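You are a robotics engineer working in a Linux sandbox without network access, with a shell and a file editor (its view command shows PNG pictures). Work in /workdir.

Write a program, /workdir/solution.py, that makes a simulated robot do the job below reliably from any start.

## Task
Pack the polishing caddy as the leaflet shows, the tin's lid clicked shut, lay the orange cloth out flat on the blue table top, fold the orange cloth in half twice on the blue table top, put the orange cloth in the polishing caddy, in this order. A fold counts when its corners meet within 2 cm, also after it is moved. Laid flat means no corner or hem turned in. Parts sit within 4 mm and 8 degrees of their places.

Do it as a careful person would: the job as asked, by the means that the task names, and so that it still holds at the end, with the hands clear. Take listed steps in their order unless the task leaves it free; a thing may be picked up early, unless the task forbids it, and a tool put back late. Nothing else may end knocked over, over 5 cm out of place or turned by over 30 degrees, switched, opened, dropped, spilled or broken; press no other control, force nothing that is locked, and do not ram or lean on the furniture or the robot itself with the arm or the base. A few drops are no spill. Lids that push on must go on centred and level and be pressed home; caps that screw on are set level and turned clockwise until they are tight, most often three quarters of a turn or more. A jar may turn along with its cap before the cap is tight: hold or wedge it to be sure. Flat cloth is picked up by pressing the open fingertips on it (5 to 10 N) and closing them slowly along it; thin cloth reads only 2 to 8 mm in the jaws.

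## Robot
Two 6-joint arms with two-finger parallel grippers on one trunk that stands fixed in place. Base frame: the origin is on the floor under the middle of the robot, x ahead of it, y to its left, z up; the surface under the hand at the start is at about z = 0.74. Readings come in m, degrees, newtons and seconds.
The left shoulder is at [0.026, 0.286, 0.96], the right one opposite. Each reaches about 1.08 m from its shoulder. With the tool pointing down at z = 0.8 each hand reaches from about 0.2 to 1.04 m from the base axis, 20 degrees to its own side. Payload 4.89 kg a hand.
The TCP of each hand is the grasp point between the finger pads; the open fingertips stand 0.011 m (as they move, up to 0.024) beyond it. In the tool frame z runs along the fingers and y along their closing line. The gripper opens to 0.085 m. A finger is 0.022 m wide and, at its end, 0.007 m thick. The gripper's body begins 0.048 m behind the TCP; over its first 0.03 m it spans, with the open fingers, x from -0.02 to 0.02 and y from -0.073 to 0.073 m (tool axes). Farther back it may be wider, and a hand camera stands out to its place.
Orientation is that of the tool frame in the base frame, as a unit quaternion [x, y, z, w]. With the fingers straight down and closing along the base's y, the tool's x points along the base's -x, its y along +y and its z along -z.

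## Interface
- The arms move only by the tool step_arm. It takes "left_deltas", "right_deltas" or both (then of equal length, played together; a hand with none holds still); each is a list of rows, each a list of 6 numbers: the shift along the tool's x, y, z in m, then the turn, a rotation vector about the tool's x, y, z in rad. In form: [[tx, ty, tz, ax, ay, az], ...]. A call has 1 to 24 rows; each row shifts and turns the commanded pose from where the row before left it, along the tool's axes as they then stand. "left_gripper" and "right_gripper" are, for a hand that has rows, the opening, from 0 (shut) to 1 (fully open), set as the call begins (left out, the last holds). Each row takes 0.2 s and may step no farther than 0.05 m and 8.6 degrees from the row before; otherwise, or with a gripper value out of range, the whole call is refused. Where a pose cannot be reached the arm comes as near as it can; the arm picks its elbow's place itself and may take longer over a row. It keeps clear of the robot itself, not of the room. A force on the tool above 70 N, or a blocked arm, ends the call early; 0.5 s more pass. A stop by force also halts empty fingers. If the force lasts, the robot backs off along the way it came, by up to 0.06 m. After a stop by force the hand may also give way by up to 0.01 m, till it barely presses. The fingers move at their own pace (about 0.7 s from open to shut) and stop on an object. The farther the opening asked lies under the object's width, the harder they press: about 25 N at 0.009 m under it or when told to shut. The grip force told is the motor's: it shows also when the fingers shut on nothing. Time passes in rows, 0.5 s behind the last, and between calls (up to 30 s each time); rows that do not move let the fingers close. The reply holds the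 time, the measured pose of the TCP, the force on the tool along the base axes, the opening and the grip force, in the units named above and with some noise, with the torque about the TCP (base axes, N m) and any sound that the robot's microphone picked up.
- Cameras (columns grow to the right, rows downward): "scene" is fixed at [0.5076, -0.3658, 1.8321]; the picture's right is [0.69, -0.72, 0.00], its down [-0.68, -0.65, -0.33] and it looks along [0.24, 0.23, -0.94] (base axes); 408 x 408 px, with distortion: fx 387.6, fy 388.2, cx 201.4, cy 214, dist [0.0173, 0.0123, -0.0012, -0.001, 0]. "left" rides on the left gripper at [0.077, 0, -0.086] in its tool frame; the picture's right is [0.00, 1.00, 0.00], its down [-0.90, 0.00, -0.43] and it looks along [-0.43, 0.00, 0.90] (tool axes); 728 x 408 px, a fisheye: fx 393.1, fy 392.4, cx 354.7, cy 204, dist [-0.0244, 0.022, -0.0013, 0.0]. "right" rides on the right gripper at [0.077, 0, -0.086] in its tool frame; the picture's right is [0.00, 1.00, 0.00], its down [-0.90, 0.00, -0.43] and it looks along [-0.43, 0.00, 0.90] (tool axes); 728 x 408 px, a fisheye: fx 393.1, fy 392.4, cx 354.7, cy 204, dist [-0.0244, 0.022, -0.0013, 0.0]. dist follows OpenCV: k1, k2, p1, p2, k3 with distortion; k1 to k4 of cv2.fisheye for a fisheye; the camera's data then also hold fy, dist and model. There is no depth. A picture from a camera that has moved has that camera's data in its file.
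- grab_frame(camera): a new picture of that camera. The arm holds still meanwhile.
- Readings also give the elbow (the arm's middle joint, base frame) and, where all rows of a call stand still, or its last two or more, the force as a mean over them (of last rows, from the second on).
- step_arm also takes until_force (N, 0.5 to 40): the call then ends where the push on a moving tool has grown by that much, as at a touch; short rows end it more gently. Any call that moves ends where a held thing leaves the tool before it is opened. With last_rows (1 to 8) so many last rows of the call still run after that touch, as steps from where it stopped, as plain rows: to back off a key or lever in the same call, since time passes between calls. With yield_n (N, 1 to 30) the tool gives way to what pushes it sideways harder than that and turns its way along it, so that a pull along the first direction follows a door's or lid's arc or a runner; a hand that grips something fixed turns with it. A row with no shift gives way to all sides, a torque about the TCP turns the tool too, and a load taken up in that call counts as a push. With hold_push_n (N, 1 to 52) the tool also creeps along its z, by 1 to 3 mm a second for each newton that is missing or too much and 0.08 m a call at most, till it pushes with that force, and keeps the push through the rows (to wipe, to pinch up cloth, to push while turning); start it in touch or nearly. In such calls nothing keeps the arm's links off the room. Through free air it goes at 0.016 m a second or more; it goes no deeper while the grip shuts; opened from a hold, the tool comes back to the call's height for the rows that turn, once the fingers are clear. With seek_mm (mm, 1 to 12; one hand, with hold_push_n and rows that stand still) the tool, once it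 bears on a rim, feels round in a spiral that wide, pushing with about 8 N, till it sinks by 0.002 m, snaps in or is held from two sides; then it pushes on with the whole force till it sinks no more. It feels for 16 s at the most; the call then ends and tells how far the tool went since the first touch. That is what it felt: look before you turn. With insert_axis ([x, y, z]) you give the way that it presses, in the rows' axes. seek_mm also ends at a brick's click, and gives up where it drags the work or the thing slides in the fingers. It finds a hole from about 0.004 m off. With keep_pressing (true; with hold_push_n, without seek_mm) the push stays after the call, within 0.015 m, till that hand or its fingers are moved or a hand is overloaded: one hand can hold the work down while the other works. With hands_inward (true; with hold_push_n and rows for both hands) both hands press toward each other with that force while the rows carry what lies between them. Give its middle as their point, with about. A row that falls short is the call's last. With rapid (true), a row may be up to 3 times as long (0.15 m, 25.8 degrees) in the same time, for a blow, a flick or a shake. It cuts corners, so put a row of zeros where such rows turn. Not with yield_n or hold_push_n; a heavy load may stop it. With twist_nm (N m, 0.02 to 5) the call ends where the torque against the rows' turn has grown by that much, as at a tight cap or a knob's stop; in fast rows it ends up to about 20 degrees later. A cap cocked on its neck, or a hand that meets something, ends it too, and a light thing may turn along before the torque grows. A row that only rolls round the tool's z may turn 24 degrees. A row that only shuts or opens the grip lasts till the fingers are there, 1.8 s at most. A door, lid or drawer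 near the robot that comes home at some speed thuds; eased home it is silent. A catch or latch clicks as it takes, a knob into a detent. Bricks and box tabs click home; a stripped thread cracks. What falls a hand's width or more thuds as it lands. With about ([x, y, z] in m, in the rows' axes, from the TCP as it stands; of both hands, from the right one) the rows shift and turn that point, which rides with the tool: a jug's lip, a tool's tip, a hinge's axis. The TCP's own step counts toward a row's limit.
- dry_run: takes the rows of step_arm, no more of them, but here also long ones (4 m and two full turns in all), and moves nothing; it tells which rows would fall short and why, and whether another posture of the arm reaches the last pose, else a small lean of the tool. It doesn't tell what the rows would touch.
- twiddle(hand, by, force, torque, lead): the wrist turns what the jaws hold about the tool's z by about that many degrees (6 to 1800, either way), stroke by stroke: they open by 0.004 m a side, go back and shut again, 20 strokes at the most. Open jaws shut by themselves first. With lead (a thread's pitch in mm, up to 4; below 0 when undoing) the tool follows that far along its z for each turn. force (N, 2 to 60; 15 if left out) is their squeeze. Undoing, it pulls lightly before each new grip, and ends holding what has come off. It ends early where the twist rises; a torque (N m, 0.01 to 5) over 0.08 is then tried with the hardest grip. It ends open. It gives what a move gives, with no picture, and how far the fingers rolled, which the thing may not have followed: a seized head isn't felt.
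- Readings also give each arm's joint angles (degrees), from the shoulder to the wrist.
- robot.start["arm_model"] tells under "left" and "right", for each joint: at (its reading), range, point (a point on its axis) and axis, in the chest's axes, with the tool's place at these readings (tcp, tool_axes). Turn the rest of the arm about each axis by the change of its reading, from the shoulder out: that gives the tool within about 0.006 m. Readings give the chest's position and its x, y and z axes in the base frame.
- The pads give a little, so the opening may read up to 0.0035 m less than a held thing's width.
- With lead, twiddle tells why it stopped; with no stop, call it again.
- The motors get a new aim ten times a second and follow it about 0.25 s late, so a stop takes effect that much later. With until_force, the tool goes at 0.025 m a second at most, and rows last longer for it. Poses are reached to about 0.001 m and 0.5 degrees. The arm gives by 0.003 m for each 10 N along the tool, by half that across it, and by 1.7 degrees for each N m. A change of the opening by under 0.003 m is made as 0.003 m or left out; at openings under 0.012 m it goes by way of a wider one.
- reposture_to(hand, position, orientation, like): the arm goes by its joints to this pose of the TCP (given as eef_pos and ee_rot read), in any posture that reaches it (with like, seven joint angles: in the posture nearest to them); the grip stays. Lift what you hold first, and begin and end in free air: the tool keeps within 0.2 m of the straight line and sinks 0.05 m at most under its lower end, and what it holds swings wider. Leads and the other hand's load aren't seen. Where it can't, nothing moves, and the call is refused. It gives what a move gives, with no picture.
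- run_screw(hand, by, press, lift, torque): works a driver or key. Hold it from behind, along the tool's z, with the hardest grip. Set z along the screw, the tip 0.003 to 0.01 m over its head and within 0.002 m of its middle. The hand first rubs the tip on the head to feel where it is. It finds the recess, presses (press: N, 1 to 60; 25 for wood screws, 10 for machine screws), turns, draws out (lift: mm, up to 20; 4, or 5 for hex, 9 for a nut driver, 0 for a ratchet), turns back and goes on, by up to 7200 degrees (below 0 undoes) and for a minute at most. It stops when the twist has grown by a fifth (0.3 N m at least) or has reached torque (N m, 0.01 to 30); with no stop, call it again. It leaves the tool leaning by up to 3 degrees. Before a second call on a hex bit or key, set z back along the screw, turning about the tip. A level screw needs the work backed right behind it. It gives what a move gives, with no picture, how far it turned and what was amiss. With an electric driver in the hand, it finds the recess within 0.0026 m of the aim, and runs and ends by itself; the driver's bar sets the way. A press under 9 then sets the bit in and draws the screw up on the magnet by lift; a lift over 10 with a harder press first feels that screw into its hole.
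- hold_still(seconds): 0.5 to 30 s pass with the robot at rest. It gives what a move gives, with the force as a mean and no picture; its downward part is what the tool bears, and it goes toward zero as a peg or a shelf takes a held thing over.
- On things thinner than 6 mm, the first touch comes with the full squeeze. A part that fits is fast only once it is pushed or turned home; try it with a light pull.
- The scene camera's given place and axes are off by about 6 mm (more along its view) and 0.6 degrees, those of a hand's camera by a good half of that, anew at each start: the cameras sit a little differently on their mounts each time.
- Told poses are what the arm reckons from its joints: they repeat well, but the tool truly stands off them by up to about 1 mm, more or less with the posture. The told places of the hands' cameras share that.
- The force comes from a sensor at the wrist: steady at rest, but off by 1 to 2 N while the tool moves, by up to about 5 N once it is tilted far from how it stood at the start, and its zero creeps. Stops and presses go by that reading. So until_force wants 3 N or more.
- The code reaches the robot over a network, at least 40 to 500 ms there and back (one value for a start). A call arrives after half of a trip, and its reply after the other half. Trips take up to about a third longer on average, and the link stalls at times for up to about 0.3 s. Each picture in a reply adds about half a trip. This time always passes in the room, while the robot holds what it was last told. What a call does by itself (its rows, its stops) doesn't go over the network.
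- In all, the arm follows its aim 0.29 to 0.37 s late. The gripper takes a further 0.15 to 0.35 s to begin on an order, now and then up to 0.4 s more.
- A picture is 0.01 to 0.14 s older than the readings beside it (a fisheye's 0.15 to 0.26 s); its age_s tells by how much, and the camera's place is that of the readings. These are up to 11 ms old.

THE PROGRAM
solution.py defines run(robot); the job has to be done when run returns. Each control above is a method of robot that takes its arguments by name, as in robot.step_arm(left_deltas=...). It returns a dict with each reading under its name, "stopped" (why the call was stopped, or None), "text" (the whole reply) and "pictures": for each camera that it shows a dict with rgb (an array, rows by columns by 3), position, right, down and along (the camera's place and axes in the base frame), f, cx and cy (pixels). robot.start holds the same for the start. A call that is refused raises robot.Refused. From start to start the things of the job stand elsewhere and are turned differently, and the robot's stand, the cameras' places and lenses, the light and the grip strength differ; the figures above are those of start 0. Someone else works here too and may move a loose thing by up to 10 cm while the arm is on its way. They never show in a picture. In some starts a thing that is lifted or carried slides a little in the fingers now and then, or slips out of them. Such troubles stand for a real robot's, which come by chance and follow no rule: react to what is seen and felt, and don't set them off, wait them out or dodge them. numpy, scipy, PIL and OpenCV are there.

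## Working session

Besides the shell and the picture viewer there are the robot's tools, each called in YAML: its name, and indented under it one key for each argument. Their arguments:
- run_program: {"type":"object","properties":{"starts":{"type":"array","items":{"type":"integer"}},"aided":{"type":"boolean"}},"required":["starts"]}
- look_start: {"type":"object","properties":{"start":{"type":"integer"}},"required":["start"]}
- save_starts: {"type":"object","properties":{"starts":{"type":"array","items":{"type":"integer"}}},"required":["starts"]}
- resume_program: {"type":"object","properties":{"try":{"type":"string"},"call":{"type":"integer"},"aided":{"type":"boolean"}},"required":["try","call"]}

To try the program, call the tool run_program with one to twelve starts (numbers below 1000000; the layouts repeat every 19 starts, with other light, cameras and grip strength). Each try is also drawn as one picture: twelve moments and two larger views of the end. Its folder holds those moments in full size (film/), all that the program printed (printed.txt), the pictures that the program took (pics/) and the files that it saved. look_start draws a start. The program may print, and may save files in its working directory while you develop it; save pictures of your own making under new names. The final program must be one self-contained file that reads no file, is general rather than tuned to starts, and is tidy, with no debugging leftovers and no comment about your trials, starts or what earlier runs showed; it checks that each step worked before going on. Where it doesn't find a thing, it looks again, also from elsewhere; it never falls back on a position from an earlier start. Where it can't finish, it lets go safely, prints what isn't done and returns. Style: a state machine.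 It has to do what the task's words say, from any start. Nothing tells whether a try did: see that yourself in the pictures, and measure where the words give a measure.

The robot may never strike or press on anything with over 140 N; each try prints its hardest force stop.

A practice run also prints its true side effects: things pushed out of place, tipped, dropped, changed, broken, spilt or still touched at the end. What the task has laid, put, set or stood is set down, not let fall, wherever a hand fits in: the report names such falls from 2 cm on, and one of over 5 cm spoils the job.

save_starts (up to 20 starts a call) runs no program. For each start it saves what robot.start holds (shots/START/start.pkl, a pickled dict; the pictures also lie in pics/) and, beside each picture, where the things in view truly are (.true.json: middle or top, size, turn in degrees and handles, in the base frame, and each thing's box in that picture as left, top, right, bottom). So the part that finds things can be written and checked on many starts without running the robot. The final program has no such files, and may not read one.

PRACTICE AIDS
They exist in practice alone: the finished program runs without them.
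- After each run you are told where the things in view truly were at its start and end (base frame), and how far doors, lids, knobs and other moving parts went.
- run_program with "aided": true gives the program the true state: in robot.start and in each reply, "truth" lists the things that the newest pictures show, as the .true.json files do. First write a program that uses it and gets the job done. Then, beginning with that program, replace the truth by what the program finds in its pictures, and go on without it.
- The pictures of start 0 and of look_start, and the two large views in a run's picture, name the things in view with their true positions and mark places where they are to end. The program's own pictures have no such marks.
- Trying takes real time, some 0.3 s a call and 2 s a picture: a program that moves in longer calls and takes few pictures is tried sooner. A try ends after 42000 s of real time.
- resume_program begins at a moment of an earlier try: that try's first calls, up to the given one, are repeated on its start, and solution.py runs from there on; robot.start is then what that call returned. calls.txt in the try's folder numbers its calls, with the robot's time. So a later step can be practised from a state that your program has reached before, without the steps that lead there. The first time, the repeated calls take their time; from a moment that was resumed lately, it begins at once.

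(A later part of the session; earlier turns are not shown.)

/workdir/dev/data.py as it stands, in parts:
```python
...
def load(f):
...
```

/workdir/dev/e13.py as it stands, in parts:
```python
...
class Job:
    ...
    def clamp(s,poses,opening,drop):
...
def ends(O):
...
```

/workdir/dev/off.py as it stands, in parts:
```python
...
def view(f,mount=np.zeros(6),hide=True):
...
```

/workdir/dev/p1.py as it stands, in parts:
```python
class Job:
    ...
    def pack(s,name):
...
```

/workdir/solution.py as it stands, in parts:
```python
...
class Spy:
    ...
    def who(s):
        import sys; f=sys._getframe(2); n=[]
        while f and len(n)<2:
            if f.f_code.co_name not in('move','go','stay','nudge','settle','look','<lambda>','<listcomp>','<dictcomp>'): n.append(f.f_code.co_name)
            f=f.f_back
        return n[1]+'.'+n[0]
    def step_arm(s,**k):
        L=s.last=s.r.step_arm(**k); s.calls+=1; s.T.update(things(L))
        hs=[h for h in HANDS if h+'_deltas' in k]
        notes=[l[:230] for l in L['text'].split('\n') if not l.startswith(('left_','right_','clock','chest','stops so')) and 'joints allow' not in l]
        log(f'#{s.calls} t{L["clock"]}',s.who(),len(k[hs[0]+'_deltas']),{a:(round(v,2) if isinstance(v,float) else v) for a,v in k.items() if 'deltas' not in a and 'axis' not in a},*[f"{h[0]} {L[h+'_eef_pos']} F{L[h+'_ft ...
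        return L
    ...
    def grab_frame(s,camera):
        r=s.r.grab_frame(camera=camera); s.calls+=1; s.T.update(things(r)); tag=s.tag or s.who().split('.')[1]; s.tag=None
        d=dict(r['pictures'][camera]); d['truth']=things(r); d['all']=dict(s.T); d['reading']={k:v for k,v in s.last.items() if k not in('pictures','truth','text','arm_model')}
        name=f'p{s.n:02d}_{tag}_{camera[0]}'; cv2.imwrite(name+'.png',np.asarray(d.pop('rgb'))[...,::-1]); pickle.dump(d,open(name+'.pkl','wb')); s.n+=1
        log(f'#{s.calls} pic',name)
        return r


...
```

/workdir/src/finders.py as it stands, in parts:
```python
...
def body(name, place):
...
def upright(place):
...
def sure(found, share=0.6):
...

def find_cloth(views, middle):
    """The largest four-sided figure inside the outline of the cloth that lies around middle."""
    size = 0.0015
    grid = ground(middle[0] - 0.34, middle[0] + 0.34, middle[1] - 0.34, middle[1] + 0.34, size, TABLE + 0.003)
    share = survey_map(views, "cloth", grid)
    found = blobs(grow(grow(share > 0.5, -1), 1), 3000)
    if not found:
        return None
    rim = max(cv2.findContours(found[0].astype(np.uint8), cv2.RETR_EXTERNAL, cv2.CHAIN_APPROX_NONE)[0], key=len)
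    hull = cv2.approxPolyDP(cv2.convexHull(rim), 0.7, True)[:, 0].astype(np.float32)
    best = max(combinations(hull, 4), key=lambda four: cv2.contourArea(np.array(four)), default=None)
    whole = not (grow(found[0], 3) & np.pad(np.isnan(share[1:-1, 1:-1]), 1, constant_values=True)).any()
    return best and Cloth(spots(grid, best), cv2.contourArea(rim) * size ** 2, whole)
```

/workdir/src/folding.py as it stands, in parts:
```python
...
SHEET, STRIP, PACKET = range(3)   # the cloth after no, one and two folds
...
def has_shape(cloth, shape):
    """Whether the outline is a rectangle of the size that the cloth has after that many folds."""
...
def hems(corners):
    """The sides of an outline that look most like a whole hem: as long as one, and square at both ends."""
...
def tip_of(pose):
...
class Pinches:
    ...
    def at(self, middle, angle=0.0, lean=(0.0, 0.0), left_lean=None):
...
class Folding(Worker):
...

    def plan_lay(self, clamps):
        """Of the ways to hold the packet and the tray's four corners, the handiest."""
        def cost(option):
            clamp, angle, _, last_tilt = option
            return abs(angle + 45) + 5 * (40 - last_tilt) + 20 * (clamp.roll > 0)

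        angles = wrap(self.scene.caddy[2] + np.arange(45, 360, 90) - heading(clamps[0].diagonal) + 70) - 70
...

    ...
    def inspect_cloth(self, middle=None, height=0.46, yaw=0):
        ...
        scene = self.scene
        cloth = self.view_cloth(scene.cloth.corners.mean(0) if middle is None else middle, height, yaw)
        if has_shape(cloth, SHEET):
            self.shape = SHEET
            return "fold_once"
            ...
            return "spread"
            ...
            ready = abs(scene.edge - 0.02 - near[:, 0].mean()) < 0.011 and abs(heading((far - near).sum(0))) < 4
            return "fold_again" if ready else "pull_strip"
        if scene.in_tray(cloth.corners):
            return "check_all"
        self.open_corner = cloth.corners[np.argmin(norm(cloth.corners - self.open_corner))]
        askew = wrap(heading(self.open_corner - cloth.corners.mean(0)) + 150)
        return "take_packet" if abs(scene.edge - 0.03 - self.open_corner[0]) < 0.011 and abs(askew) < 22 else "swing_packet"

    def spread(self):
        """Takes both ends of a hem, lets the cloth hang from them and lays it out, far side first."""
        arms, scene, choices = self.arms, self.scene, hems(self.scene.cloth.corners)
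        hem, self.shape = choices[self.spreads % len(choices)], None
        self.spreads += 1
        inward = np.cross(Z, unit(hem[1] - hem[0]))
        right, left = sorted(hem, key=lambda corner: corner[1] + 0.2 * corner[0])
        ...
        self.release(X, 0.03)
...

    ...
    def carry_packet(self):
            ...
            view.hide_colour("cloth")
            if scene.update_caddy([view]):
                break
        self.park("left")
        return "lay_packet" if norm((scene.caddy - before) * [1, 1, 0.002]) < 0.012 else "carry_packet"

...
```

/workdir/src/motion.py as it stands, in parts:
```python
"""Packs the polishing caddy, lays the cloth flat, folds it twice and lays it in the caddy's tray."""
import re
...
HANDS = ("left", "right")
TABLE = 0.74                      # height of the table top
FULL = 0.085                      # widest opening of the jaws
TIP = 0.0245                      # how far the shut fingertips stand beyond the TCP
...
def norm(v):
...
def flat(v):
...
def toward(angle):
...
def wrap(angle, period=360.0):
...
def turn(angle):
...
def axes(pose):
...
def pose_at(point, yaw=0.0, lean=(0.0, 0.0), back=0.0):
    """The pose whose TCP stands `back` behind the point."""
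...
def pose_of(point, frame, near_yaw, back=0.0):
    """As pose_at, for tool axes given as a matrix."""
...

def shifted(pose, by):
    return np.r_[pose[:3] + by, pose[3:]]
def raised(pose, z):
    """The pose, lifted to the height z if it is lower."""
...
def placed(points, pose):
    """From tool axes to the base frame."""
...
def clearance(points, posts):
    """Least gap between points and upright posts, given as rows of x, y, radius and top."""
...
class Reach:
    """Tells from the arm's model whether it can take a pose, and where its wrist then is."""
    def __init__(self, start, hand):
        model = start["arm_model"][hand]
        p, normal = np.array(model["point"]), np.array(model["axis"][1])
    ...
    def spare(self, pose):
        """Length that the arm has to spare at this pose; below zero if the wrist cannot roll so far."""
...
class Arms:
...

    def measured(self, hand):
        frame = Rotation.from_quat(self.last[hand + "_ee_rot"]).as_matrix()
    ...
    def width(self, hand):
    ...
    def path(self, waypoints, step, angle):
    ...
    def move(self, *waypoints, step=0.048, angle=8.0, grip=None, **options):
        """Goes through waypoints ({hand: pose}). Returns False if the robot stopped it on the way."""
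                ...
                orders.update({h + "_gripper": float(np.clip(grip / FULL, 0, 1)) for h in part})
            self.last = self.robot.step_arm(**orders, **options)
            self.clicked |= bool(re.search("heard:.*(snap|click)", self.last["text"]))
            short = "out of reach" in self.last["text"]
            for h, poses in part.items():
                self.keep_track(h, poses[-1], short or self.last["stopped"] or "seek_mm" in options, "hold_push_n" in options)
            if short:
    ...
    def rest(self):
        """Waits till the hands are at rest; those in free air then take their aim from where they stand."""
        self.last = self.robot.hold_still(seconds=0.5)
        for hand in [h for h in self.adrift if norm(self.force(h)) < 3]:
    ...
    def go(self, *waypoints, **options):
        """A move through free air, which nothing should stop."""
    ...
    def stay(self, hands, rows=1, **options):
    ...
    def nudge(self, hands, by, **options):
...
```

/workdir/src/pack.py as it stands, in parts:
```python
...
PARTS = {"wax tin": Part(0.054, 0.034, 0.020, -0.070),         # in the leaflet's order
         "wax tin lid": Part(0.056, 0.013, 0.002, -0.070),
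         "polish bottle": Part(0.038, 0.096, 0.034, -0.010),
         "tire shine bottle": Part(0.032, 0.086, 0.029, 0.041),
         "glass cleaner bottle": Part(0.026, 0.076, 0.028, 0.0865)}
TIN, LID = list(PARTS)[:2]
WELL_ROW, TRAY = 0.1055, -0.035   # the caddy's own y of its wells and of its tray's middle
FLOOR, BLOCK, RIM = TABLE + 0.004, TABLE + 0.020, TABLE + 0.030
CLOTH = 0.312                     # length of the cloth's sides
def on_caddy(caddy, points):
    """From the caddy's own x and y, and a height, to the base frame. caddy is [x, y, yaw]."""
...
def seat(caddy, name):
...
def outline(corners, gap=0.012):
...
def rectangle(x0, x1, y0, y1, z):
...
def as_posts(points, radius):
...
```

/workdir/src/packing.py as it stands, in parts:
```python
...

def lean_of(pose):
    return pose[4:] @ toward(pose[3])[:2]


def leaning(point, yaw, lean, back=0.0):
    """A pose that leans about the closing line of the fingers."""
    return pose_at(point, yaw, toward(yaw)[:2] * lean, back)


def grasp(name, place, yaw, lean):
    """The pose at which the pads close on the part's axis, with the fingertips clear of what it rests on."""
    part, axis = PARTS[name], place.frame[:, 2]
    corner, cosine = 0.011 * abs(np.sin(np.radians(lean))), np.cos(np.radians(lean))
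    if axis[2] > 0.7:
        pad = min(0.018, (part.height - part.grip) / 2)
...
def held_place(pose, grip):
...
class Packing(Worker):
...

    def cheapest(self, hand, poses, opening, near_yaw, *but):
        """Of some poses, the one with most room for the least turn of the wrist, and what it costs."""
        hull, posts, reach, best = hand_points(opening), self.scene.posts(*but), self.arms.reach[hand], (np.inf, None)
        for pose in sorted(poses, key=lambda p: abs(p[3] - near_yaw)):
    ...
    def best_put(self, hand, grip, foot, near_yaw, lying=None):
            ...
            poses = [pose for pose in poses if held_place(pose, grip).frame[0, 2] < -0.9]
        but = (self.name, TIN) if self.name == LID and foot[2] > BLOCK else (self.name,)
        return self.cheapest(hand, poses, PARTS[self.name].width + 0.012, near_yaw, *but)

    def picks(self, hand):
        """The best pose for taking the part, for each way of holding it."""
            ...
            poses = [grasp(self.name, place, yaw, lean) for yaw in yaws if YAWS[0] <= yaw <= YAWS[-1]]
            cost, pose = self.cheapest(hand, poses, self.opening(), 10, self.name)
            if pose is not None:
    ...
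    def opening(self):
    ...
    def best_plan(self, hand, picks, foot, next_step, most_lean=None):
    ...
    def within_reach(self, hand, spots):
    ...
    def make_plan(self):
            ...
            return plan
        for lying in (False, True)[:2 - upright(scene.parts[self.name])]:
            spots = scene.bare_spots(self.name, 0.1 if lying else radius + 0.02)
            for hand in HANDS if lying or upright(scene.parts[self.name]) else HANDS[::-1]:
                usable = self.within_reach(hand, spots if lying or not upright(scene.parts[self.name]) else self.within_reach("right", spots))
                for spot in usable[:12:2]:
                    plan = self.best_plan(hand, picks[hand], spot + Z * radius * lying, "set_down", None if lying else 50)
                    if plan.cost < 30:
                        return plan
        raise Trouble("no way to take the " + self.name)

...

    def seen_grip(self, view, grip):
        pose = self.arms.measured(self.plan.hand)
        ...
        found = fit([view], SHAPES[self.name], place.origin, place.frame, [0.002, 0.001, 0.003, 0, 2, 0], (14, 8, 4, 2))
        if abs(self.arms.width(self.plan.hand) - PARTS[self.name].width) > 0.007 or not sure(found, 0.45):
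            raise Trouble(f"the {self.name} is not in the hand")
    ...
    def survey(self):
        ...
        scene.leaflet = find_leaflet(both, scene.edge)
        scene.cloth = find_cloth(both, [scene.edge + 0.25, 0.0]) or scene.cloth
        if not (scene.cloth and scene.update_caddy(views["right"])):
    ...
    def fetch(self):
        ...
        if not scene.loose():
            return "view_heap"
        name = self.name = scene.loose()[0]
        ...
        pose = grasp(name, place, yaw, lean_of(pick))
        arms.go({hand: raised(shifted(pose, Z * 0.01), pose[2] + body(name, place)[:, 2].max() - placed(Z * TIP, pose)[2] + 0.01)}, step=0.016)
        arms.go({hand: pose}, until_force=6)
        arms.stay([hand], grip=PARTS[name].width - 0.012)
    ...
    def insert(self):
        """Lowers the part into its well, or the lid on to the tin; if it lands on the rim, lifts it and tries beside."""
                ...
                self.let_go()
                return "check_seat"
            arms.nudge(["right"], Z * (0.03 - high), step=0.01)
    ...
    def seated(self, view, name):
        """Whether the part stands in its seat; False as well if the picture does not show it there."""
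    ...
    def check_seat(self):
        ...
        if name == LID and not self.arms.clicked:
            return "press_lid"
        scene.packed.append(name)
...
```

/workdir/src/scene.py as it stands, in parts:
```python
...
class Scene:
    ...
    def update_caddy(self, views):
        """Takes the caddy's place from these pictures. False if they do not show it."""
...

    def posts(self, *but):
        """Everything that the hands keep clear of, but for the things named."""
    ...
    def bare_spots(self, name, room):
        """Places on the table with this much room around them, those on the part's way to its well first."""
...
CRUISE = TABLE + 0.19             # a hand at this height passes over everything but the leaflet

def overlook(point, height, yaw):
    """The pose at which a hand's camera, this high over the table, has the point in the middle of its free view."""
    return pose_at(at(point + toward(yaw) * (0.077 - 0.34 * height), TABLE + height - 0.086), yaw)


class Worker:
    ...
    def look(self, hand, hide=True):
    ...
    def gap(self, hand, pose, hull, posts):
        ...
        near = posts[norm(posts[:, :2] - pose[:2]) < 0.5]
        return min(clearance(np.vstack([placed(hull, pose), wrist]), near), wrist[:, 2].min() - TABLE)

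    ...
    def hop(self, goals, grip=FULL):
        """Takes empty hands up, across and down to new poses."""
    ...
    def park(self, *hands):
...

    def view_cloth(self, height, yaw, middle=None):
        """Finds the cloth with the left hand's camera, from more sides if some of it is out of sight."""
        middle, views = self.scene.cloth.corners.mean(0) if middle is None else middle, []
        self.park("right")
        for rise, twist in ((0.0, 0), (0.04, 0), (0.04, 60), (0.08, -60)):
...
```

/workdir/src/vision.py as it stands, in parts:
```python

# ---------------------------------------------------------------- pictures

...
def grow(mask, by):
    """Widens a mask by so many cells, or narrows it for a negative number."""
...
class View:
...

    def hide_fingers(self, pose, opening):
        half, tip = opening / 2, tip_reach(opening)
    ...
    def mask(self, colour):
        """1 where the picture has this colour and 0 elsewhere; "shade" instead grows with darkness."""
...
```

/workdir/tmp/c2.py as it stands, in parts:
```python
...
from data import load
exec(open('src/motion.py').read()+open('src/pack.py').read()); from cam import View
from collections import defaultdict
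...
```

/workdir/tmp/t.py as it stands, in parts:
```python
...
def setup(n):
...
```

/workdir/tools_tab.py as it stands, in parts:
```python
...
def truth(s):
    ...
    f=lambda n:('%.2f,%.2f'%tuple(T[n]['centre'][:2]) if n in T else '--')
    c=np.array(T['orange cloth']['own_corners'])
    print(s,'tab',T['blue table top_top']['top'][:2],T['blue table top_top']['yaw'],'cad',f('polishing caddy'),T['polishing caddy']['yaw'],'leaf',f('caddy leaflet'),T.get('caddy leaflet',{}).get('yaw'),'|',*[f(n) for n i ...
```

```bash
cd /workdir; python3 - <<'EOF'
import re
def sub(f,a,b,n=1):
    s=open(f).read(); assert s.count(a)>=1,(f,a); open(f,'w').write(s.replace(a,b) if n==0 else s.replace(a,b,n))
m='src/motion.py'
sub(m,'''def shifted(pose, by):''','''def leaning(point, yaw, lean, back=0.0):
    """A pose that leans about the closing line of the fingers."""
    return pose_at(point, yaw, toward(yaw) * lean, back)


def lean_of(pose):
    return pose[4:] @ toward(pose[3])[:2]


def shifted(pose, by):''')
sub(m,'''            self.last = self.robot.step_arm(**orders, **options)
            self.clicked |= bool(re.search("heard:.*(snap|click)", self.last["text"]))
''','''            self.take(self.robot.step_arm(**orders, **options))
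''')
sub(m,'''    def measured(self, hand):''','''    def take(self, reply):
        self.last = reply
        self.clicked |= bool(re.search("heard:.*(snap|click)", reply["text"]))

    def measured(self, hand):''')
sub(m,"self.last = self.robot.hold_still(seconds=0.5)","self.take(self.robot.hold_still(seconds=0.5))")
sub(m,''' or "seek_mm" in options''','')
v='src/vision.py'
sub(v,'''    def hide_fingers(''','''    def hide_colour(self, colour):
        self.clear = self.clear & ~grow(grow(self.mask(colour) > 0, -1), 4)

    def hide_fingers(''')
f='src/finders.py'
sub(f,'def find_cloth(views, middle):','def find_cloth(views, middle, aside=0.34):')
sub(f,'middle[1] - 0.34, middle[1] + 0.34, size','middle[1] - aside, middle[1] + aside, size')
s='src/scene.py'
sub(s,'''    def posts(self, *but):''','''    def in_tray(self, points, slack):
        offsets = flat(np.zeros(2)) + (points - on_caddy(self.caddy, [0, TRAY, 0])) @ turn(self.caddy[2])
        return (abs(offsets[..., :2]) < np.add([0.105, 0.101], slack)).all()

    def posts(self, *but):'''.replace('flat(np.zeros(2)) + ',''))
sub(s,'''def overlook(point, height, yaw):
    """The pose at which a hand's camera, this high over the table, has the point in the middle of its free view."""
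    return pose_at(at(point + toward(yaw) * (0.077 - 0.34 * height), TABLE + height - 0.086), yaw)
''','''def overlook(point, height, yaw, lean=0):
    """The pose at which a hand's camera, this far from a point of the table, has it in the middle of its free view."""
    pose = leaning(at(point, TABLE), yaw, lean)
    return shifted(pose, -axes(pose) @ [0.077 - 0.34 * height, 0, height - 0.086])
''')
sub(s,'''        return min(clearance(np.vstack([placed(hull, pose), wrist]), near), wrist[:, 2].min() - TABLE)''',
'''        over_table = np.maximum(wrist[:, 2] - TABLE, self.scene.edge - wrist[:, 0])
        return min(clearance(np.vstack([placed(hull, pose), wrist]), near), over_table.min())''')
sub(s,'''    def view_cloth(self, height, yaw, middle=None):''','''    def view_cloth(self, middle, height, yaw):''')
sub(s,'''        middle, views = self.scene.cloth.corners.mean(0) if middle is None else middle, []
''','''        views = []
''')
p='src/packing.py'
sub(p,'''def lean_of(pose):
    return pose[4:] @ toward(pose[3])[:2]


def leaning(point, yaw, lean, back=0.0):
    """A pose that leans about the closing line of the fingers."""
    return pose_at(point, yaw, toward(yaw)[:2] * lean, back)


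''','')
sub(p,'"view_heap"','"inspect_cloth"')
sub(p,'''        but = (self.name, TIN) if self.name == LID and foot[2] > BLOCK else (self.name,)
        return self.cheapest(hand, poses, PARTS[self.name].width + 0.012, near_yaw, *but)''','''        return self.cheapest(hand, poses, PARTS[self.name].width + 0.012, near_yaw, foot)''')
sub(p,'def cheapest(self, hand, poses, opening, near_yaw, *but):','def cheapest(self, hand, poses, opening, near_yaw, foot):')
sub(p,'''        """Of some poses, the one with most room for the least turn of the wrist, and what it costs."""
''','''        """Of some poses for holding the part at foot, the one with most room for the least turn, and what it costs."""
        but = (LID, TIN) if self.name == LID and foot[2] > BLOCK else (self.name,)
''')
sub(p,'self.opening(), 10, self.name)','self.opening(), 10, place.origin)')
sub(p,'''        for lying in (False, True)[:2 - upright(scene.parts[self.name])]:
            spots = scene.bare_spots(self.name, 0.1 if lying else radius + 0.02)
            for hand in HANDS if lying or upright(scene.parts[self.name]) else HANDS[::-1]:
                usable = self.within_reach(hand, spots if lying or not upright(scene.parts[self.name]) else self.within_reach("right", spots))
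                for spot in usable[:12:2]:
                    plan = self.best_plan(hand, picks[hand], spot + Z * radius * lying, "set_down", None if lying else 50)
                    if plan.cost < 30:
                        return plan
''','''        standing = upright(scene.parts[self.name])
        for lying, hand in product([False] if standing else [False, True], HANDS):
            spots = self.within_reach(hand, scene.bare_spots(self.name, 0.1 if lying else radius + 0.02))
            for spot in (self.within_reach("right", spots) if standing else spots)[:12:2]:
                plan = self.best_plan(hand, picks[hand], spot + Z * radius * lying, "set_down", None if lying else 50)
                if plan.cost < 30:
                    return plan
''')
sub(p,'''        arms.go({hand: raised(shifted(pose, Z * 0.01), pose[2] + body(name, place)[:, 2].max() - placed(Z * TIP, pose)[2] + 0.01)}, step=0.016)
''','''        arms.go({hand: shifted(pose, Z * (body(name, place)[:, 2].max() + 0.006 - placed(Z * TIP, pose)[2]))}, step=0.016)
''')
sub(p,'''    def seen_grip(self, view, grip):''','''    def still_holding(self):
        return abs(self.arms.width(self.plan.hand) - PARTS[self.name].width) < 0.007

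    def seen_grip(self, view, grip):''')
sub(p,'if abs(self.arms.width(self.plan.hand) - PARTS[self.name].width) > 0.007 or not sure(found, 0.45):','if not (self.still_holding() and sure(found, 0.45)):')
sub(p,'find_cloth(both, [scene.edge + 0.25, 0.0])','find_cloth(both, [scene.edge + 0.25, 0.0], 0.66)')
sub('src/folding.py','''        if scene.in_tray(cloth.corners):
            return "check_all"
''','')
sub('src/folding.py','''        if has_shape(cloth, SHEET):
''','''        if scene.in_tray(cloth.corners.mean(0), 0.0):
            return "check_all"
        if has_shape(cloth, SHEET):
''')
EOF
cat > src/job.py <<'EOF'


# ---------------------------------------------------------------- the whole job

MOST_STEPS, MOST_TROUBLES = 90, 10


class Job(Packing, Folding):
    """The state machine: each state is a method that returns the name of the next one, or None at the end."""

    def __init__(self, robot):
        super().__init__(robot)
        self.troubles, self.stowed = 0, False

    def let_everything_go(self):
        """Lowers what the hands hold till it rests, opens them and takes them up."""
        arms = self.arms
        for hand in HANDS:
            if self.grip is not None and hand == self.plan.hand or 0.001 < arms.width(hand) < 0.012:
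                arms.nudge([hand], Z * min(0.0, TABLE + 0.012 - tip_of(arms.aim[hand])[2]), until_force=4, step=0.02)
        self.grip = None
        for hand in HANDS:
            arms.stay([hand], grip=min(FULL, arms.width(hand) + 0.025))
        for hand in HANDS:
            arms.move({hand: raised(arms.aim[hand], CRUISE)}, step=0.025)

    def recover(self):
        """Frees the hands after a step has failed, so that the work can go on from a new look at the table."""
        self.arms.rest()
        if self.grip is not None and not self.still_holding():
            self.scene.parts.pop(self.name)
            self.grip = None
        if self.grip is not None and self.troubles % 3:
            return "set_down"
        self.let_everything_go()
        return "survey"

    def check_all(self):
        """Looks into the caddy, from more sides if need be, to see that everything is in its place."""
        scene, views, seen = self.scene, [], {TIN}
        self.park("left")
        for yaw in (0, 70, -70):
            self.hop({"right": overlook(scene.caddy, 0.34, yaw)})
            views.append(self.look("right"))
            bare = copy(views[-1])
            bare.hide_colour("cloth")
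            scene.update_caddy([bare])
            seen |= {name for name in PARTS if name not in seen and self.seated(views[-1], name)}
            cloth = find_cloth(views, scene.caddy)
            self.stowed = bool(cloth and has_shape(cloth, PACKET) and scene.in_tray(cloth.corners, 0.012))
            if self.stowed and len(seen) == len(PARTS):
                break
        scene.packed = [name for name in scene.packed if name in seen]
        return None

    def undone(self):
        tasks = {f"the {name} is not in its place": name in self.scene.packed for name in PARTS}
        tasks.update({"the cloth is not laid flat": self.shape is not None, "the cloth is not folded twice": self.shape == PACKET,
                      "the cloth does not lie folded in the caddy": self.stowed})
        return [task for task, done in tasks.items() if not done]

    def run(self):
        state = "survey"
        for _ in range(MOST_STEPS):
            try:
                state = getattr(self, state)()
            except Exception as trouble:
                print(f"{state} failed: {trouble}")
                state, self.troubles = "recover", self.troubles + 1
            if state is None or self.troubles > MOST_TROUBLES:
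                break
        try:
            if state is not None:
                self.let_everything_go()
            self.park(*HANDS)
        except (Trouble, self.robot.Refused) as trouble:
            print(f"The hands are not parked: {trouble}")
        print("Not done: " + "; ".join(self.undone()) + "." if self.undone() else "The job is done.")


def run(robot):
    Job(robot).run()
EOF
python3 - <<'EOF'
s=open('/workdir/src/folding.py').read()
s=s.replace('''        arms, scene, choices = self.arms, self.scene, hems(self.scene.cloth.corners)
''','''        arms, scene, choices = self.arms, self.scene, hems(self.scene.cloth.corners)
        if self.spreads >= 5:
            return None
''')
open('/workdir/src/folding.py','w').write(s)
EOF
cat > dev/hook.py <<'EOF'


import pickle, traceback, time, sys
_f=open('log.txt','w')
def _r(x):
    if isinstance(x,np.ndarray): return np.round(x,4).tolist()
    if isinstance(x,(float,np.floating)): return round(float(x),4)
    return x
def log(*a): print(*map(_r,a),file=_f,flush=True)
def mm(v): return np.round(np.asarray(v)*1000,1).tolist()
def things(r): return {x['name']+('_top' if 'top' in x else ''):x for x in (r.get('truth') or [])}
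class Spy:
    def __init__(s,robot): s.r=robot; s.start=robot.start; s.Refused=robot.Refused; s.n=0; s.last=robot.start; s.T=things(robot.start); s.calls=0; s.job=None; s.state=''
    def who(s):
        f=sys._getframe(2)
        while f.f_code.co_name in('move','go','stay','nudge','rest','look','<lambda>','<listcomp>','<dictcomp>','note'): f=f.f_back
        return f.f_code.co_name
    def note(s,L,k,hs):
        s.last=L; s.calls+=1; s.T.update(things(L))
        notes=[l[:200] for l in L['text'].split('\n') if l and not l.startswith(('left_','right_','clock','chest','stops so','hardest')) and 'joints allow' not in l and 'mean' not in l]
        if hs or notes: log(f'#{s.calls} t{L["clock"]}',s.who(),hs and len(k[hs[0]+'_deltas']),{a:(round(float(v),2) if isinstance(v,float) else v) for a,v in k.items() if 'deltas' not in a and 'axis' not in a},*[f"{h[0]} {L[h+'_eef_pos']} F{L[h+'_ft_force']} w{L[h+'_width']}" for h in hs],*notes)
        if hs and s.state in CLOTHY and 'orange cloth' in s.T: s.cloth('  c')
        return L
    def cloth(s,tag):
        c=s.T['orange cloth']; C=np.array(c['own_corners'])
        log(tag,'own',np.round(C*1000).astype(int).tolist(),'open',c['lies_open'],'top',c['top_z'],'gap',int(1000*max(norm(a-b) for a in C for b in C)))
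    def step_arm(s,**k): return s.note(s.r.step_arm(**k),k,[h for h in HANDS if h+'_deltas' in k])
    def hold_still(s,**k): return s.note(s.r.hold_still(**k),k,[])
    def grab_frame(s,camera):
        r=s.r.grab_frame(camera=camera); s.calls+=1; s.T.update(things(r))
        d=dict(r['pictures'][camera]); d['truth']=things(r); d['all']=dict(s.T); d['reading']={k:v for k,v in s.last.items() if k not in('pictures','truth','text','arm_model')}
        if camera in s.job.mounts: d['mount']=s.job.mounts[camera]
        name=f'p{s.n:02d}_{s.state}_{camera[0]}'; cv2.imwrite(name+'.png',np.asarray(d.pop('rgb'))[...,::-1]); pickle.dump(d,open(name+'.pkl','wb')); s.n+=1
        log(f'#{s.calls} pic',name)
        return r
CLOTHY=('fold_again','swing_packet','take_packet','lay_packet')
def report(J,spy):
    S,T=J.scene,spy.T
    if S.caddy is not None and 'polishing caddy' in T:
        K=T['polishing caddy']; log('   caddy',S.caddy,'err',mm(S.caddy[:2]-K['centre'][:2]),wrap(S.caddy[2]-K['yaw']))
        for n in PARTS:
            if n in S.parts and n in T and (n==J.name or spy.state in('survey','check_all')) and not(spy.state!='check_all' and spy.state.endswith(('cloth','spread','once','strip','again','packet'))):
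                p=held_place(J.arms.measured(J.plan.hand),J.grip) if n==J.name and J.grip is not None else S.parts[n]
                log('   ',n,T[n]['centre'],'tilt',T[n].get('tilt'),'err',mm(p.origin+p.frame[:,2]*PARTS[n].height/2-T[n]['centre']),'off seat',mm(T[n]['centre']-seat(np.array([*K['centre'][:2],K['yaw']]),n)-Z*PARTS[n].height/2) if spy.state.startswith(('check','insert','press')) else '')
    if spy.state in('survey','fetch') and J.plan: log('   plan',*J.plan)
    if S.cloth and spy.state not in('fetch','set_down','insert','check_seat','press_lid'):
        log('   seen',np.round(S.cloth.corners[:,:2]*1000).astype(int).tolist(),'area',S.cloth.area,'edge',S.edge,'shape',J.shape)
        if 'orange cloth' in T:
            O=np.array(T['orange cloth']['corners'])[:,:2]; log('   err',[mm(c-O[np.argmin(norm(O-c))]) for c in S.cloth.corners[:,:2]]); spy.cloth('   CLOTH')
def _wrap(name):
    f=getattr(Job,name)
    def g(J,*a,**k):
        spy=J.robot
        if a or k: return f(J,*a,**k)
        spy.job=J; spy.state=name; log('==',name,J.name if name in('set_down','insert','check_seat') else '','call',spy.calls); t=time.process_time()
        pickle.dump({k:v for k,v in J.__dict__.items() if k not in('robot','arms')},open(f'state{spy.calls}.pkl','wb')) if False else None
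        try: out=f(J)
        except Exception as e:
            log('!! TROUBLE',repr(e) if isinstance(e,Trouble) else traceback.format_exc()[-900:]); raise
        finally:
            try: report(J,spy)
            except Exception: log('report',traceback.format_exc()[-300:])
        log('   ->',out,'cpu',round(time.process_time()-t,1))
        return None if out in STOP_AT else out
    setattr(Job,name,g)
STOP_AT=()
for _n in 'survey fetch set_down insert check_seat press_lid inspect_cloth spread fold_once pull_strip fold_again swing_packet take_packet carry_packet lay_packet check_all recover'.split(): _wrap(_n)
def _logged(cls,name,fmt):
    f=getattr(cls,name)
    def g(*a,**k):
        out=f(*a,**k); log('   .',name,*fmt(a,out)); return out
    setattr(cls,name,g)
_logged(Job,'lower',lambda a,o:[mm(o)])
_logged(Job,'seen_grip',lambda a,o:[mm(o[:3]),o[3]])
_logged(Job,'seated',lambda a,o:[a[2],o])
_logged(Job,'margin',lambda a,o:[o])
_logged(Job,'plan_lay',lambda a,o:[o[0].roll,*o[1:]])
_logged(Scene,'update_caddy',lambda a,o:[o,a[0].caddy])
def run(robot):
    Job(Spy(robot)).run()
EOF
sed -i '/pickle.dump({k:v for k,v in J.__dict__/d' dev/hook.py
cat > build.sh <<'EOF'
#!/bin/sh
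# build.sh [extra files]: concatenates the sources into solution.py
cd /workdir; cat src/motion.py src/pack.py src/vision.py src/finders.py src/scene.py src/packing.py src/folding.py src/job.py "$@" > solution.py
python3 -m py_compile solution.py && wc solution.py
EOF
chmod +x build.sh; ./build.sh; python3 -m pyflakes solution.py 2>&1 | head; awk 'length>135' solution.py | wc -l; grep -h -m3 -A12 "hold_still" runs/0*/calls.txt | head -5; cat tools_tab.py | head -30
```

```text
 1625 10113 80728 solution.py
python3.13: No module named pyflakes
1
import pickle, numpy as np, json
def truth(s):
    T={}
    for c in ['scene','left','right']:
        for t in json.load(open(f'shots/{s}/pics/000_{c}.true.json'))['things']:
            T[t['name']+('_top' if 'top' in t else '')]=t
    return T
if __name__=='__main__':
  for s in range(19):
    T=truth(s)
    f=lambda n:('%.2f,%.2f'%tuple(T[n]['centre'][:2]) if n in T else '--')
    c=np.array(T['orange cloth']['own_corners'])
    print(s,'tab',T['blue table top_top']['top'][:2],T['blue table top_top']['yaw'],'cad',f('polishing caddy'),T['polishing caddy']['yaw'],'leaf',f('caddy leaflet'),T.get('caddy leaflet',{}).get('yaw'),'|',*[f(n) for n in ['wax tin','wax tin lid','polish bottle','tire shine bottle','glass cleaner bottle']],'| cl',c[0,:2],(c[1:,:2]-c[0,:2]).round(3).tolist(),T['orange cloth']['lies_open'], [k for k in T if k not in ('wax tin','wax tin lid','polish bottle','tire shine bottle','glass cleaner bottle','polishing caddy','polishing caddy_top','caddy leaflet','orange cloth','blue table top_top')])
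```

```bash
cd /workdir; cat > dev/sim.py <<'EOF'
"""Kinematic world with perception stubbed by the truth: catches Python errors and planning dead ends."""
import sys,pickle,os,time; sys.path.insert(0,'/workdir'); os.chdir('/workdir')
from tools_tab import truth
for _f in 'motion pack vision finders scene packing folding job'.split(): exec(compile(open(f'/workdir/src/{_f}.py').read(),f'/workdir/src/{_f}.py','exec'))
class World:
    class Refused(Exception): pass
    def __init__(s,n):
        os.chdir('/workdir'); s.start=pickle.load(open(f'shots/{n}/start.pkl','rb')); T=s.T=truth(n); os.chdir('/workdir/tmp')
        s.st=dict(s.start); s.t=0; s.held={}; s.reach={h:Reach(s.start,h) for h in HANDS}; s.yaw={h:0 for h in HANDS}; s.least=(1,); s.pics=0
        s.parts={k:Fit(np.array(T[k]['centre'])-Z*PARTS[k].height/2,np.eye(3),1,99) for k in PARTS}
        for k,p in s.parts.items(): p.origin[2]=TABLE
        K=T['polishing caddy']; s.caddy=np.array([*K['centre'][:2],K['yaw']]); s.edge=T['blue table top_top']['top'][0]-0.4
        s.cloth=np.array(T['orange cloth']['corners']); s.cloth[:,2]=TABLE+0.003
    def pose(s,h):
        p=pose_of(s.st[h+'_eef_pos'],Rotation.from_quat(s.st[h+'_ee_rot']).as_matrix(),s.yaw[h]); s.yaw[h]=p[3]; return p
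    def step_arm(s,**k):
        s.st=dict(s.st); n=0; s.st['stopped']=None; s.st['text']=''
        import json; json.dumps(k)
        for h in HANDS:
            if h+'_deltas' not in k: continue
            p=np.array(s.st[h+'_eef_pos']); Q=Rotation.from_quat(s.st[h+'_ee_rot']); rows=k[h+'_deltas']; n=len(rows); assert 1<=n<=24
            if h+'_gripper' in k:
                w=k[h+'_gripper']*FULL
                if h in s.held and w>PARTS[s.held[h][0]].width: 
                    name=s.held.pop(h)[0]
                if h not in s.held:
                    for name,f in s.parts.items():
                        if name==s.job.name and s.state=='fetch' and norm(f.origin-p)<0.07 and w<PARTS[name].width<s.st[h+'_width']: s.held[h]=(name,Q.inv().apply(f.origin-p),Q.as_matrix().T@f.frame)
                s.st[h+'_width']=PARTS[s.held[h][0]].width if h in s.held else max(w,0.0024*(s.state in('spread','fold_once','fold_again','take_packet')))
            for r in rows:
                assert norm(np.array(r[:3]))<=0.05 and np.degrees(norm(np.array(r[3:])))<=8.6,r
                p=p+Q.apply(r[:3]); Q=Q*Rotation.from_rotvec(r[3:]); s.st[h+'_eef_pos']=p; s.st[h+'_ee_rot']=Q.as_quat()
                s.least=min(s.least,(round(s.reach[h].spare(s.pose(h)),3),s.state,h))
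                if h in s.held:
                    name,o,f=s.held[h]; foot=p+Q.apply(o); floor=seat(s.caddy,name)[2] if norm(flat(foot-seat(s.caddy,name)))<0.003 else TABLE
                    if 'until_force' in k and foot[2]<floor: p[2]+=floor-foot[2]; foot[2]=floor; s.st['stopped']='force'
                    s.parts[name]=Fit(foot,Q.as_matrix()@f,1,99)
                    if s.st['stopped']: break
        if k.get('hold_push_n',0)>40: s.st['text']='heard: snap'
        s.t+=n*0.2+0.8; s.st['clock']=round(s.t,1)
        return s.st
    def grab_frame(s,camera): s.pics+=1; s.t+=0.5; return {'pictures':s.start['pictures'],'text':'','stopped':None}
    def hold_still(s,seconds): s.t+=0.8; s.st=dict(s.st,text='',stopped=None); return s.st
calibrate=lambda v:np.zeros(6)
find_edge=lambda v:W.edge
def find_leaflet(v,e):
    L=W.T.get('caddy leaflet')
    return np.vstack([as_posts(outline(rectangle(-.21,.21,-d,d,z),0.03)@turn(L['yaw']).T+flat(L['centre']),0.01) for d,z in((.09,.80),(.06,.89),(.03,1.0))]) if L else np.zeros((0,4))
fit_caddy=find_caddy=lambda *a:Fit(at(W.caddy,TABLE),turn(W.caddy[2]),1,99)
refit=find_part=lambda v,name,*a:W.parts[name]
fit=lambda v,p,o,f,*a:Fit(o,f,1,99)
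def find_cloth(v,m,*a):
    z=TABLE+0.003; h=CLOTH/2; box=lambda c,a,b,w=0:rectangle(-a,a,-b,b,0)@turn(w).T+at(c,z); st=W.state; J=W.job
    if st=='spread': W.cloth=box(m,h,h)
    if st in('fold_once','pull_strip'): W.cloth=box(m,h,h/2)
    if st=='fold_again': W.cloth=box(m,h/2,h/2)
    if st=='swing_packet': W.cloth=box(m,h/2,h/2,-150+135)
    if st=='check_all': W.cloth=box(on_caddy(W.caddy,[0,TRAY,0]),h/2,h/2,W.caddy[2])
    return Cloth(W.cloth,cv2.contourArea(W.cloth[:,:2].astype(np.float32)),True)
_m=Job.margin
def margin(J,*a):
    r=_m(J,*a); W.trace.append('%.0f'%(r*1000)); return r
Job.margin=margin
def play(n,setup=None):
    global W
    W=World(n); J=W.job=Job(W); state='survey'; W.trace=[]
    if setup: setup(W)
    for _ in range(60):
        W.state=state; t=time.process_time(); nxt=getattr(J,state)(); dt=time.process_time()-t
        W.trace.append(state[:6]+(J.plan.hand[0].upper()+'%d'%lean_of(J.plan.pick) if state=='fetch' and nxt!='inspect_cloth' else '')+('(%.1fs)'%dt if dt>1 else '')+('[%d,%d,%d]'%(J.clamp.roll,J.angle,J.plan_lay([J.clamp])[3]) if state=='lay_packet' else '')); state=nxt
        if state is None: break
    print(n,'edge %.2f'%W.edge,'t',round(W.t),'pics',W.pics,W.least,J.undone(),' '.join(t for t in W.trace if not t.startswith(('check_','insert','press','survey')) or '(' in t))
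if __name__=='__main__':
    for n in map(int,sys.argv[1:]):
        try: play(n)
        except Exception:
            import traceback; print(n,W.trace,traceback.format_exc()[-700:])
EOF
time python3 dev/sim.py 0 2
```

```text
0 edge 0.51 t 412 pics 42 (np.float64(0.006), 'spread', 'left') [] fetchR10 fetchR30 fetchR0 fetchL0 set_do fetchR0 fetchR0 fetch inspec spread fold_o 39 pull_s 40 fold_a swing_ -2 -11 -76 -8 -19 -6 -64 -52 -58 -6 -211 54 40 take_p -76 -8 -58 -6 -211 54 carry_ -76 -8 -58 -6 -211 54 -76 -8 -58 -6 -211 54 lay_pa[90,-182,40]
2 edge 0.31 t 404 pics 42 (np.float64(0.011), 'fetch', 'right') [] fetchR0 fetchR0 fetchR20 insert(1.1s) fetchR10 fetchL0 set_do fetchR0 fetch inspec spread fold_o 14 pull_s 14 fold_a swing_ 34 4 26 take_p 34 carry_ 34 34 lay_pa[-90,-26,40]
real	0m9.730s
user	0m9.178s
sys	0m0.369s
```

```bash
cd /workdir; (python3 dev/sim.py 1 3 4 5 6 7 8 9 > tmp/s1.txt &  python3 dev/sim.py 10 11 12 13 14 15 16 17 18 > tmp/s2.txt; wait); cat tmp/s1.txt tmp/s2.txt | sed 's/np.float64//; s/carry_ .* lay_pa/lay/'
```

```text
1 edge 0.46 t 428 pics 45 ((0.017), 'fetch', 'right') [] fetchR0 fetchR10 fetchR0 fetchL0 set_do fetchR0 fetchL0 set_do fetchR0 fetch inspec spread fold_o 11 26 pull_s 25 fold_a swing_ 34 35 take_p 34 lay[-90,-70,40]
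3 edge 0.36 t 403 pics 42 ((0.004), 'fetch', 'right') [] fetchR0 fetchL0 set_do fetchR0 fetchR0 fetchR0 fetchR10 insert(1.1s) fetch inspec spread fold_o 18 pull_s 18 fold_a swing_ 79 8 30 take_p 79 lay[-90,-3,40]
4 edge 0.31 t 443 pics 45 ((0.006), 'fetch', 'right') [] fetchR0 fetchL0 set_do fetchR0 fetchL0 set_do fetchR0 fetchR10 fetchR20 fetch inspec spread fold_o 14 pull_s 14 fold_a swing_ -11 -8 51 5 26 take_p -11 51 lay[-90,-113,40]
5 edge 0.36 t 414 pics 42 ((0.01), 'fetch', 'right') [] fetchL0 set_do fetchR0 fetchR0 fetchR0 fetchR20 insert(1.3s) fetchR10 fetch inspec spread fold_o 18 pull_s 18 fold_a swing_ 69 8 30 take_p 69 lay[-90,-85,40]
6 edge 0.31 t 415 pics 42 ((0.009), 'fetch', 'right') [] fetchL0 set_do fetchR0 fetchR20 fetchR0 fetchR20 insert(1.1s) fetchR0 fetch inspec spread fold_o 14 pull_s 14 fold_a swing_ -11 64 4 26 take_p -11 64 lay[-90,-98,40]
7 edge 0.51 t 438 pics 45 ((-0.009), 'check_all', 'right') [] fetchR30 fetchL20 set_do fetchR0 fetchR0 fetchR0 fetchL0 set_do fetchR0 fetch inspec spread fold_o 23 pull_s 23 fold_a swing_ -11 -8 -75 -89 -6 -32 -6 26 40 take_p -8 -89 -6 26 lay[90,-162,40]
8 edge 0.51 t 378 pics 39 ((0.017), 'fetch', 'right') [] fetchR0 fetchR30 fetchR20 fetchR0 fetchR0 fetch inspec spread fold_o 13 pull_s 13 fold_a swing_ 34 40 take_p 34 lay[-90,-74,40]
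9 edge 0.36 t 417 pics 42 ((0.005), 'fetch', 'right') [] fetchR0 fetchR20 fetchL0 set_do fetchR0 fetchR0 fetchR20 insert(1.0s) fetch inspec spread fold_o 18 pull_s 18 fold_a swing_ 69 8 30 take_p 69 lay[-90,-68,40]
10 edge 0.46 t 414 pics 42 ((0.005), 'fetch', 'right') [] fetchR0 fetchR0 fetchR20 fetchL0 set_do fetchR0 fetchR20 fetch inspec spread fold_o 42 pull_s 43 fold_a swing_ -11 -8 -6 46 37 take_p -11 -6 46 lay[-90,-132,40]
11 edge 0.51 t 488 pics 51 ((0.008), 'fetch', 'left') [] fetchL0 set_do fetchR0 fetchL0 set_do fetchR0 fetchL0 set_do fetchR0 fetchL0 set_do fetchR10 fetchR0 fetch inspec spread fold_o 23 pull_s 23 fold_a swing_ -11 -8 -76 -101 -6 -19 -6 54 40 take_p -8 -101 -6 54 lay[90,-156,40]
12 edge 0.41 t 407 pics 42 ((0.006), 'fetch', 'right') [] fetchL0 set_do fetchR0 fetchR0 fetchR20 fetchR-10 insert(1.5s) fetchR20 insert(1.6s) fetch inspec spread fold_o 30 pull_s 30 fold_a swing_ 79 29 take_p 79 lay[-90,-61,40]
13 edge 0.46 t 406 pics 42 ((0.013), 'fetch', 'right') [] fetchR0 fetchR20 fetchR0 fetchR10 fetchL0 set_do fetchR0 fetch inspec spread fold_o 11 13 pull_s 24 fold_a swing_ 34 36 take_p 34 lay[-90,-84,40]
14 edge 0.46 t 428 pics 45 ((0.013), 'fetch', 'right') [] fetchL10 set_do fetchR0 fetchR0 fetchR20 fetchL0 set_do fetchR0 fetchR0 fetch inspec spread fold_o 42 pull_s 43 fold_a swing_ 79 37 take_p 79 lay[-90,-2,40]
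15 edge 0.41 t 426 pics 45 ((0.01), 'fetch', 'right') [] fetchL0 set_do fetchR0 fetchL0 set_do fetchR0 fetchR0 fetchR0 fetchR-20 fetch inspec spread fold_o 30 pull_s 30 fold_a swing_ 79 29 take_p 79 lay[-90,-18,40]
16 edge 0.46 t 434 pics 45 ((0.006), 'fetch', 'right') [] fetchR20 fetchR0 fetchL0 set_do fetchR0 fetchL10 set_do fetchR0 fetchR20 fetch inspec spread fold_o 11 11 30 pull_s 31 fold_a swing_ 34 34 take_p 34 lay[-90,-54,40]
17 edge 0.41 t 413 pics 42 ((0.021), 'fetch', 'right') [] fetchR0 fetchL0 set_do fetchR0 fetchR0 fetchR0 fetchR10 fetch inspec spread fold_o 30 pull_s 30 fold_a swing_ 69 29 take_p 69 lay[-90,-89,40]
18 edge 0.41 t 428 pics 45 ((0.006), 'fetch', 'right') [] fetchL0 set_do fetchR0 fetchR10 fetchR10 fetchL10 set_do fetchR0 fetchR20 fetch inspec spread fold_o 30 pull_s 30 fold_a swing_ 79 29 take_p 79 lay[-90,-10,40]
```

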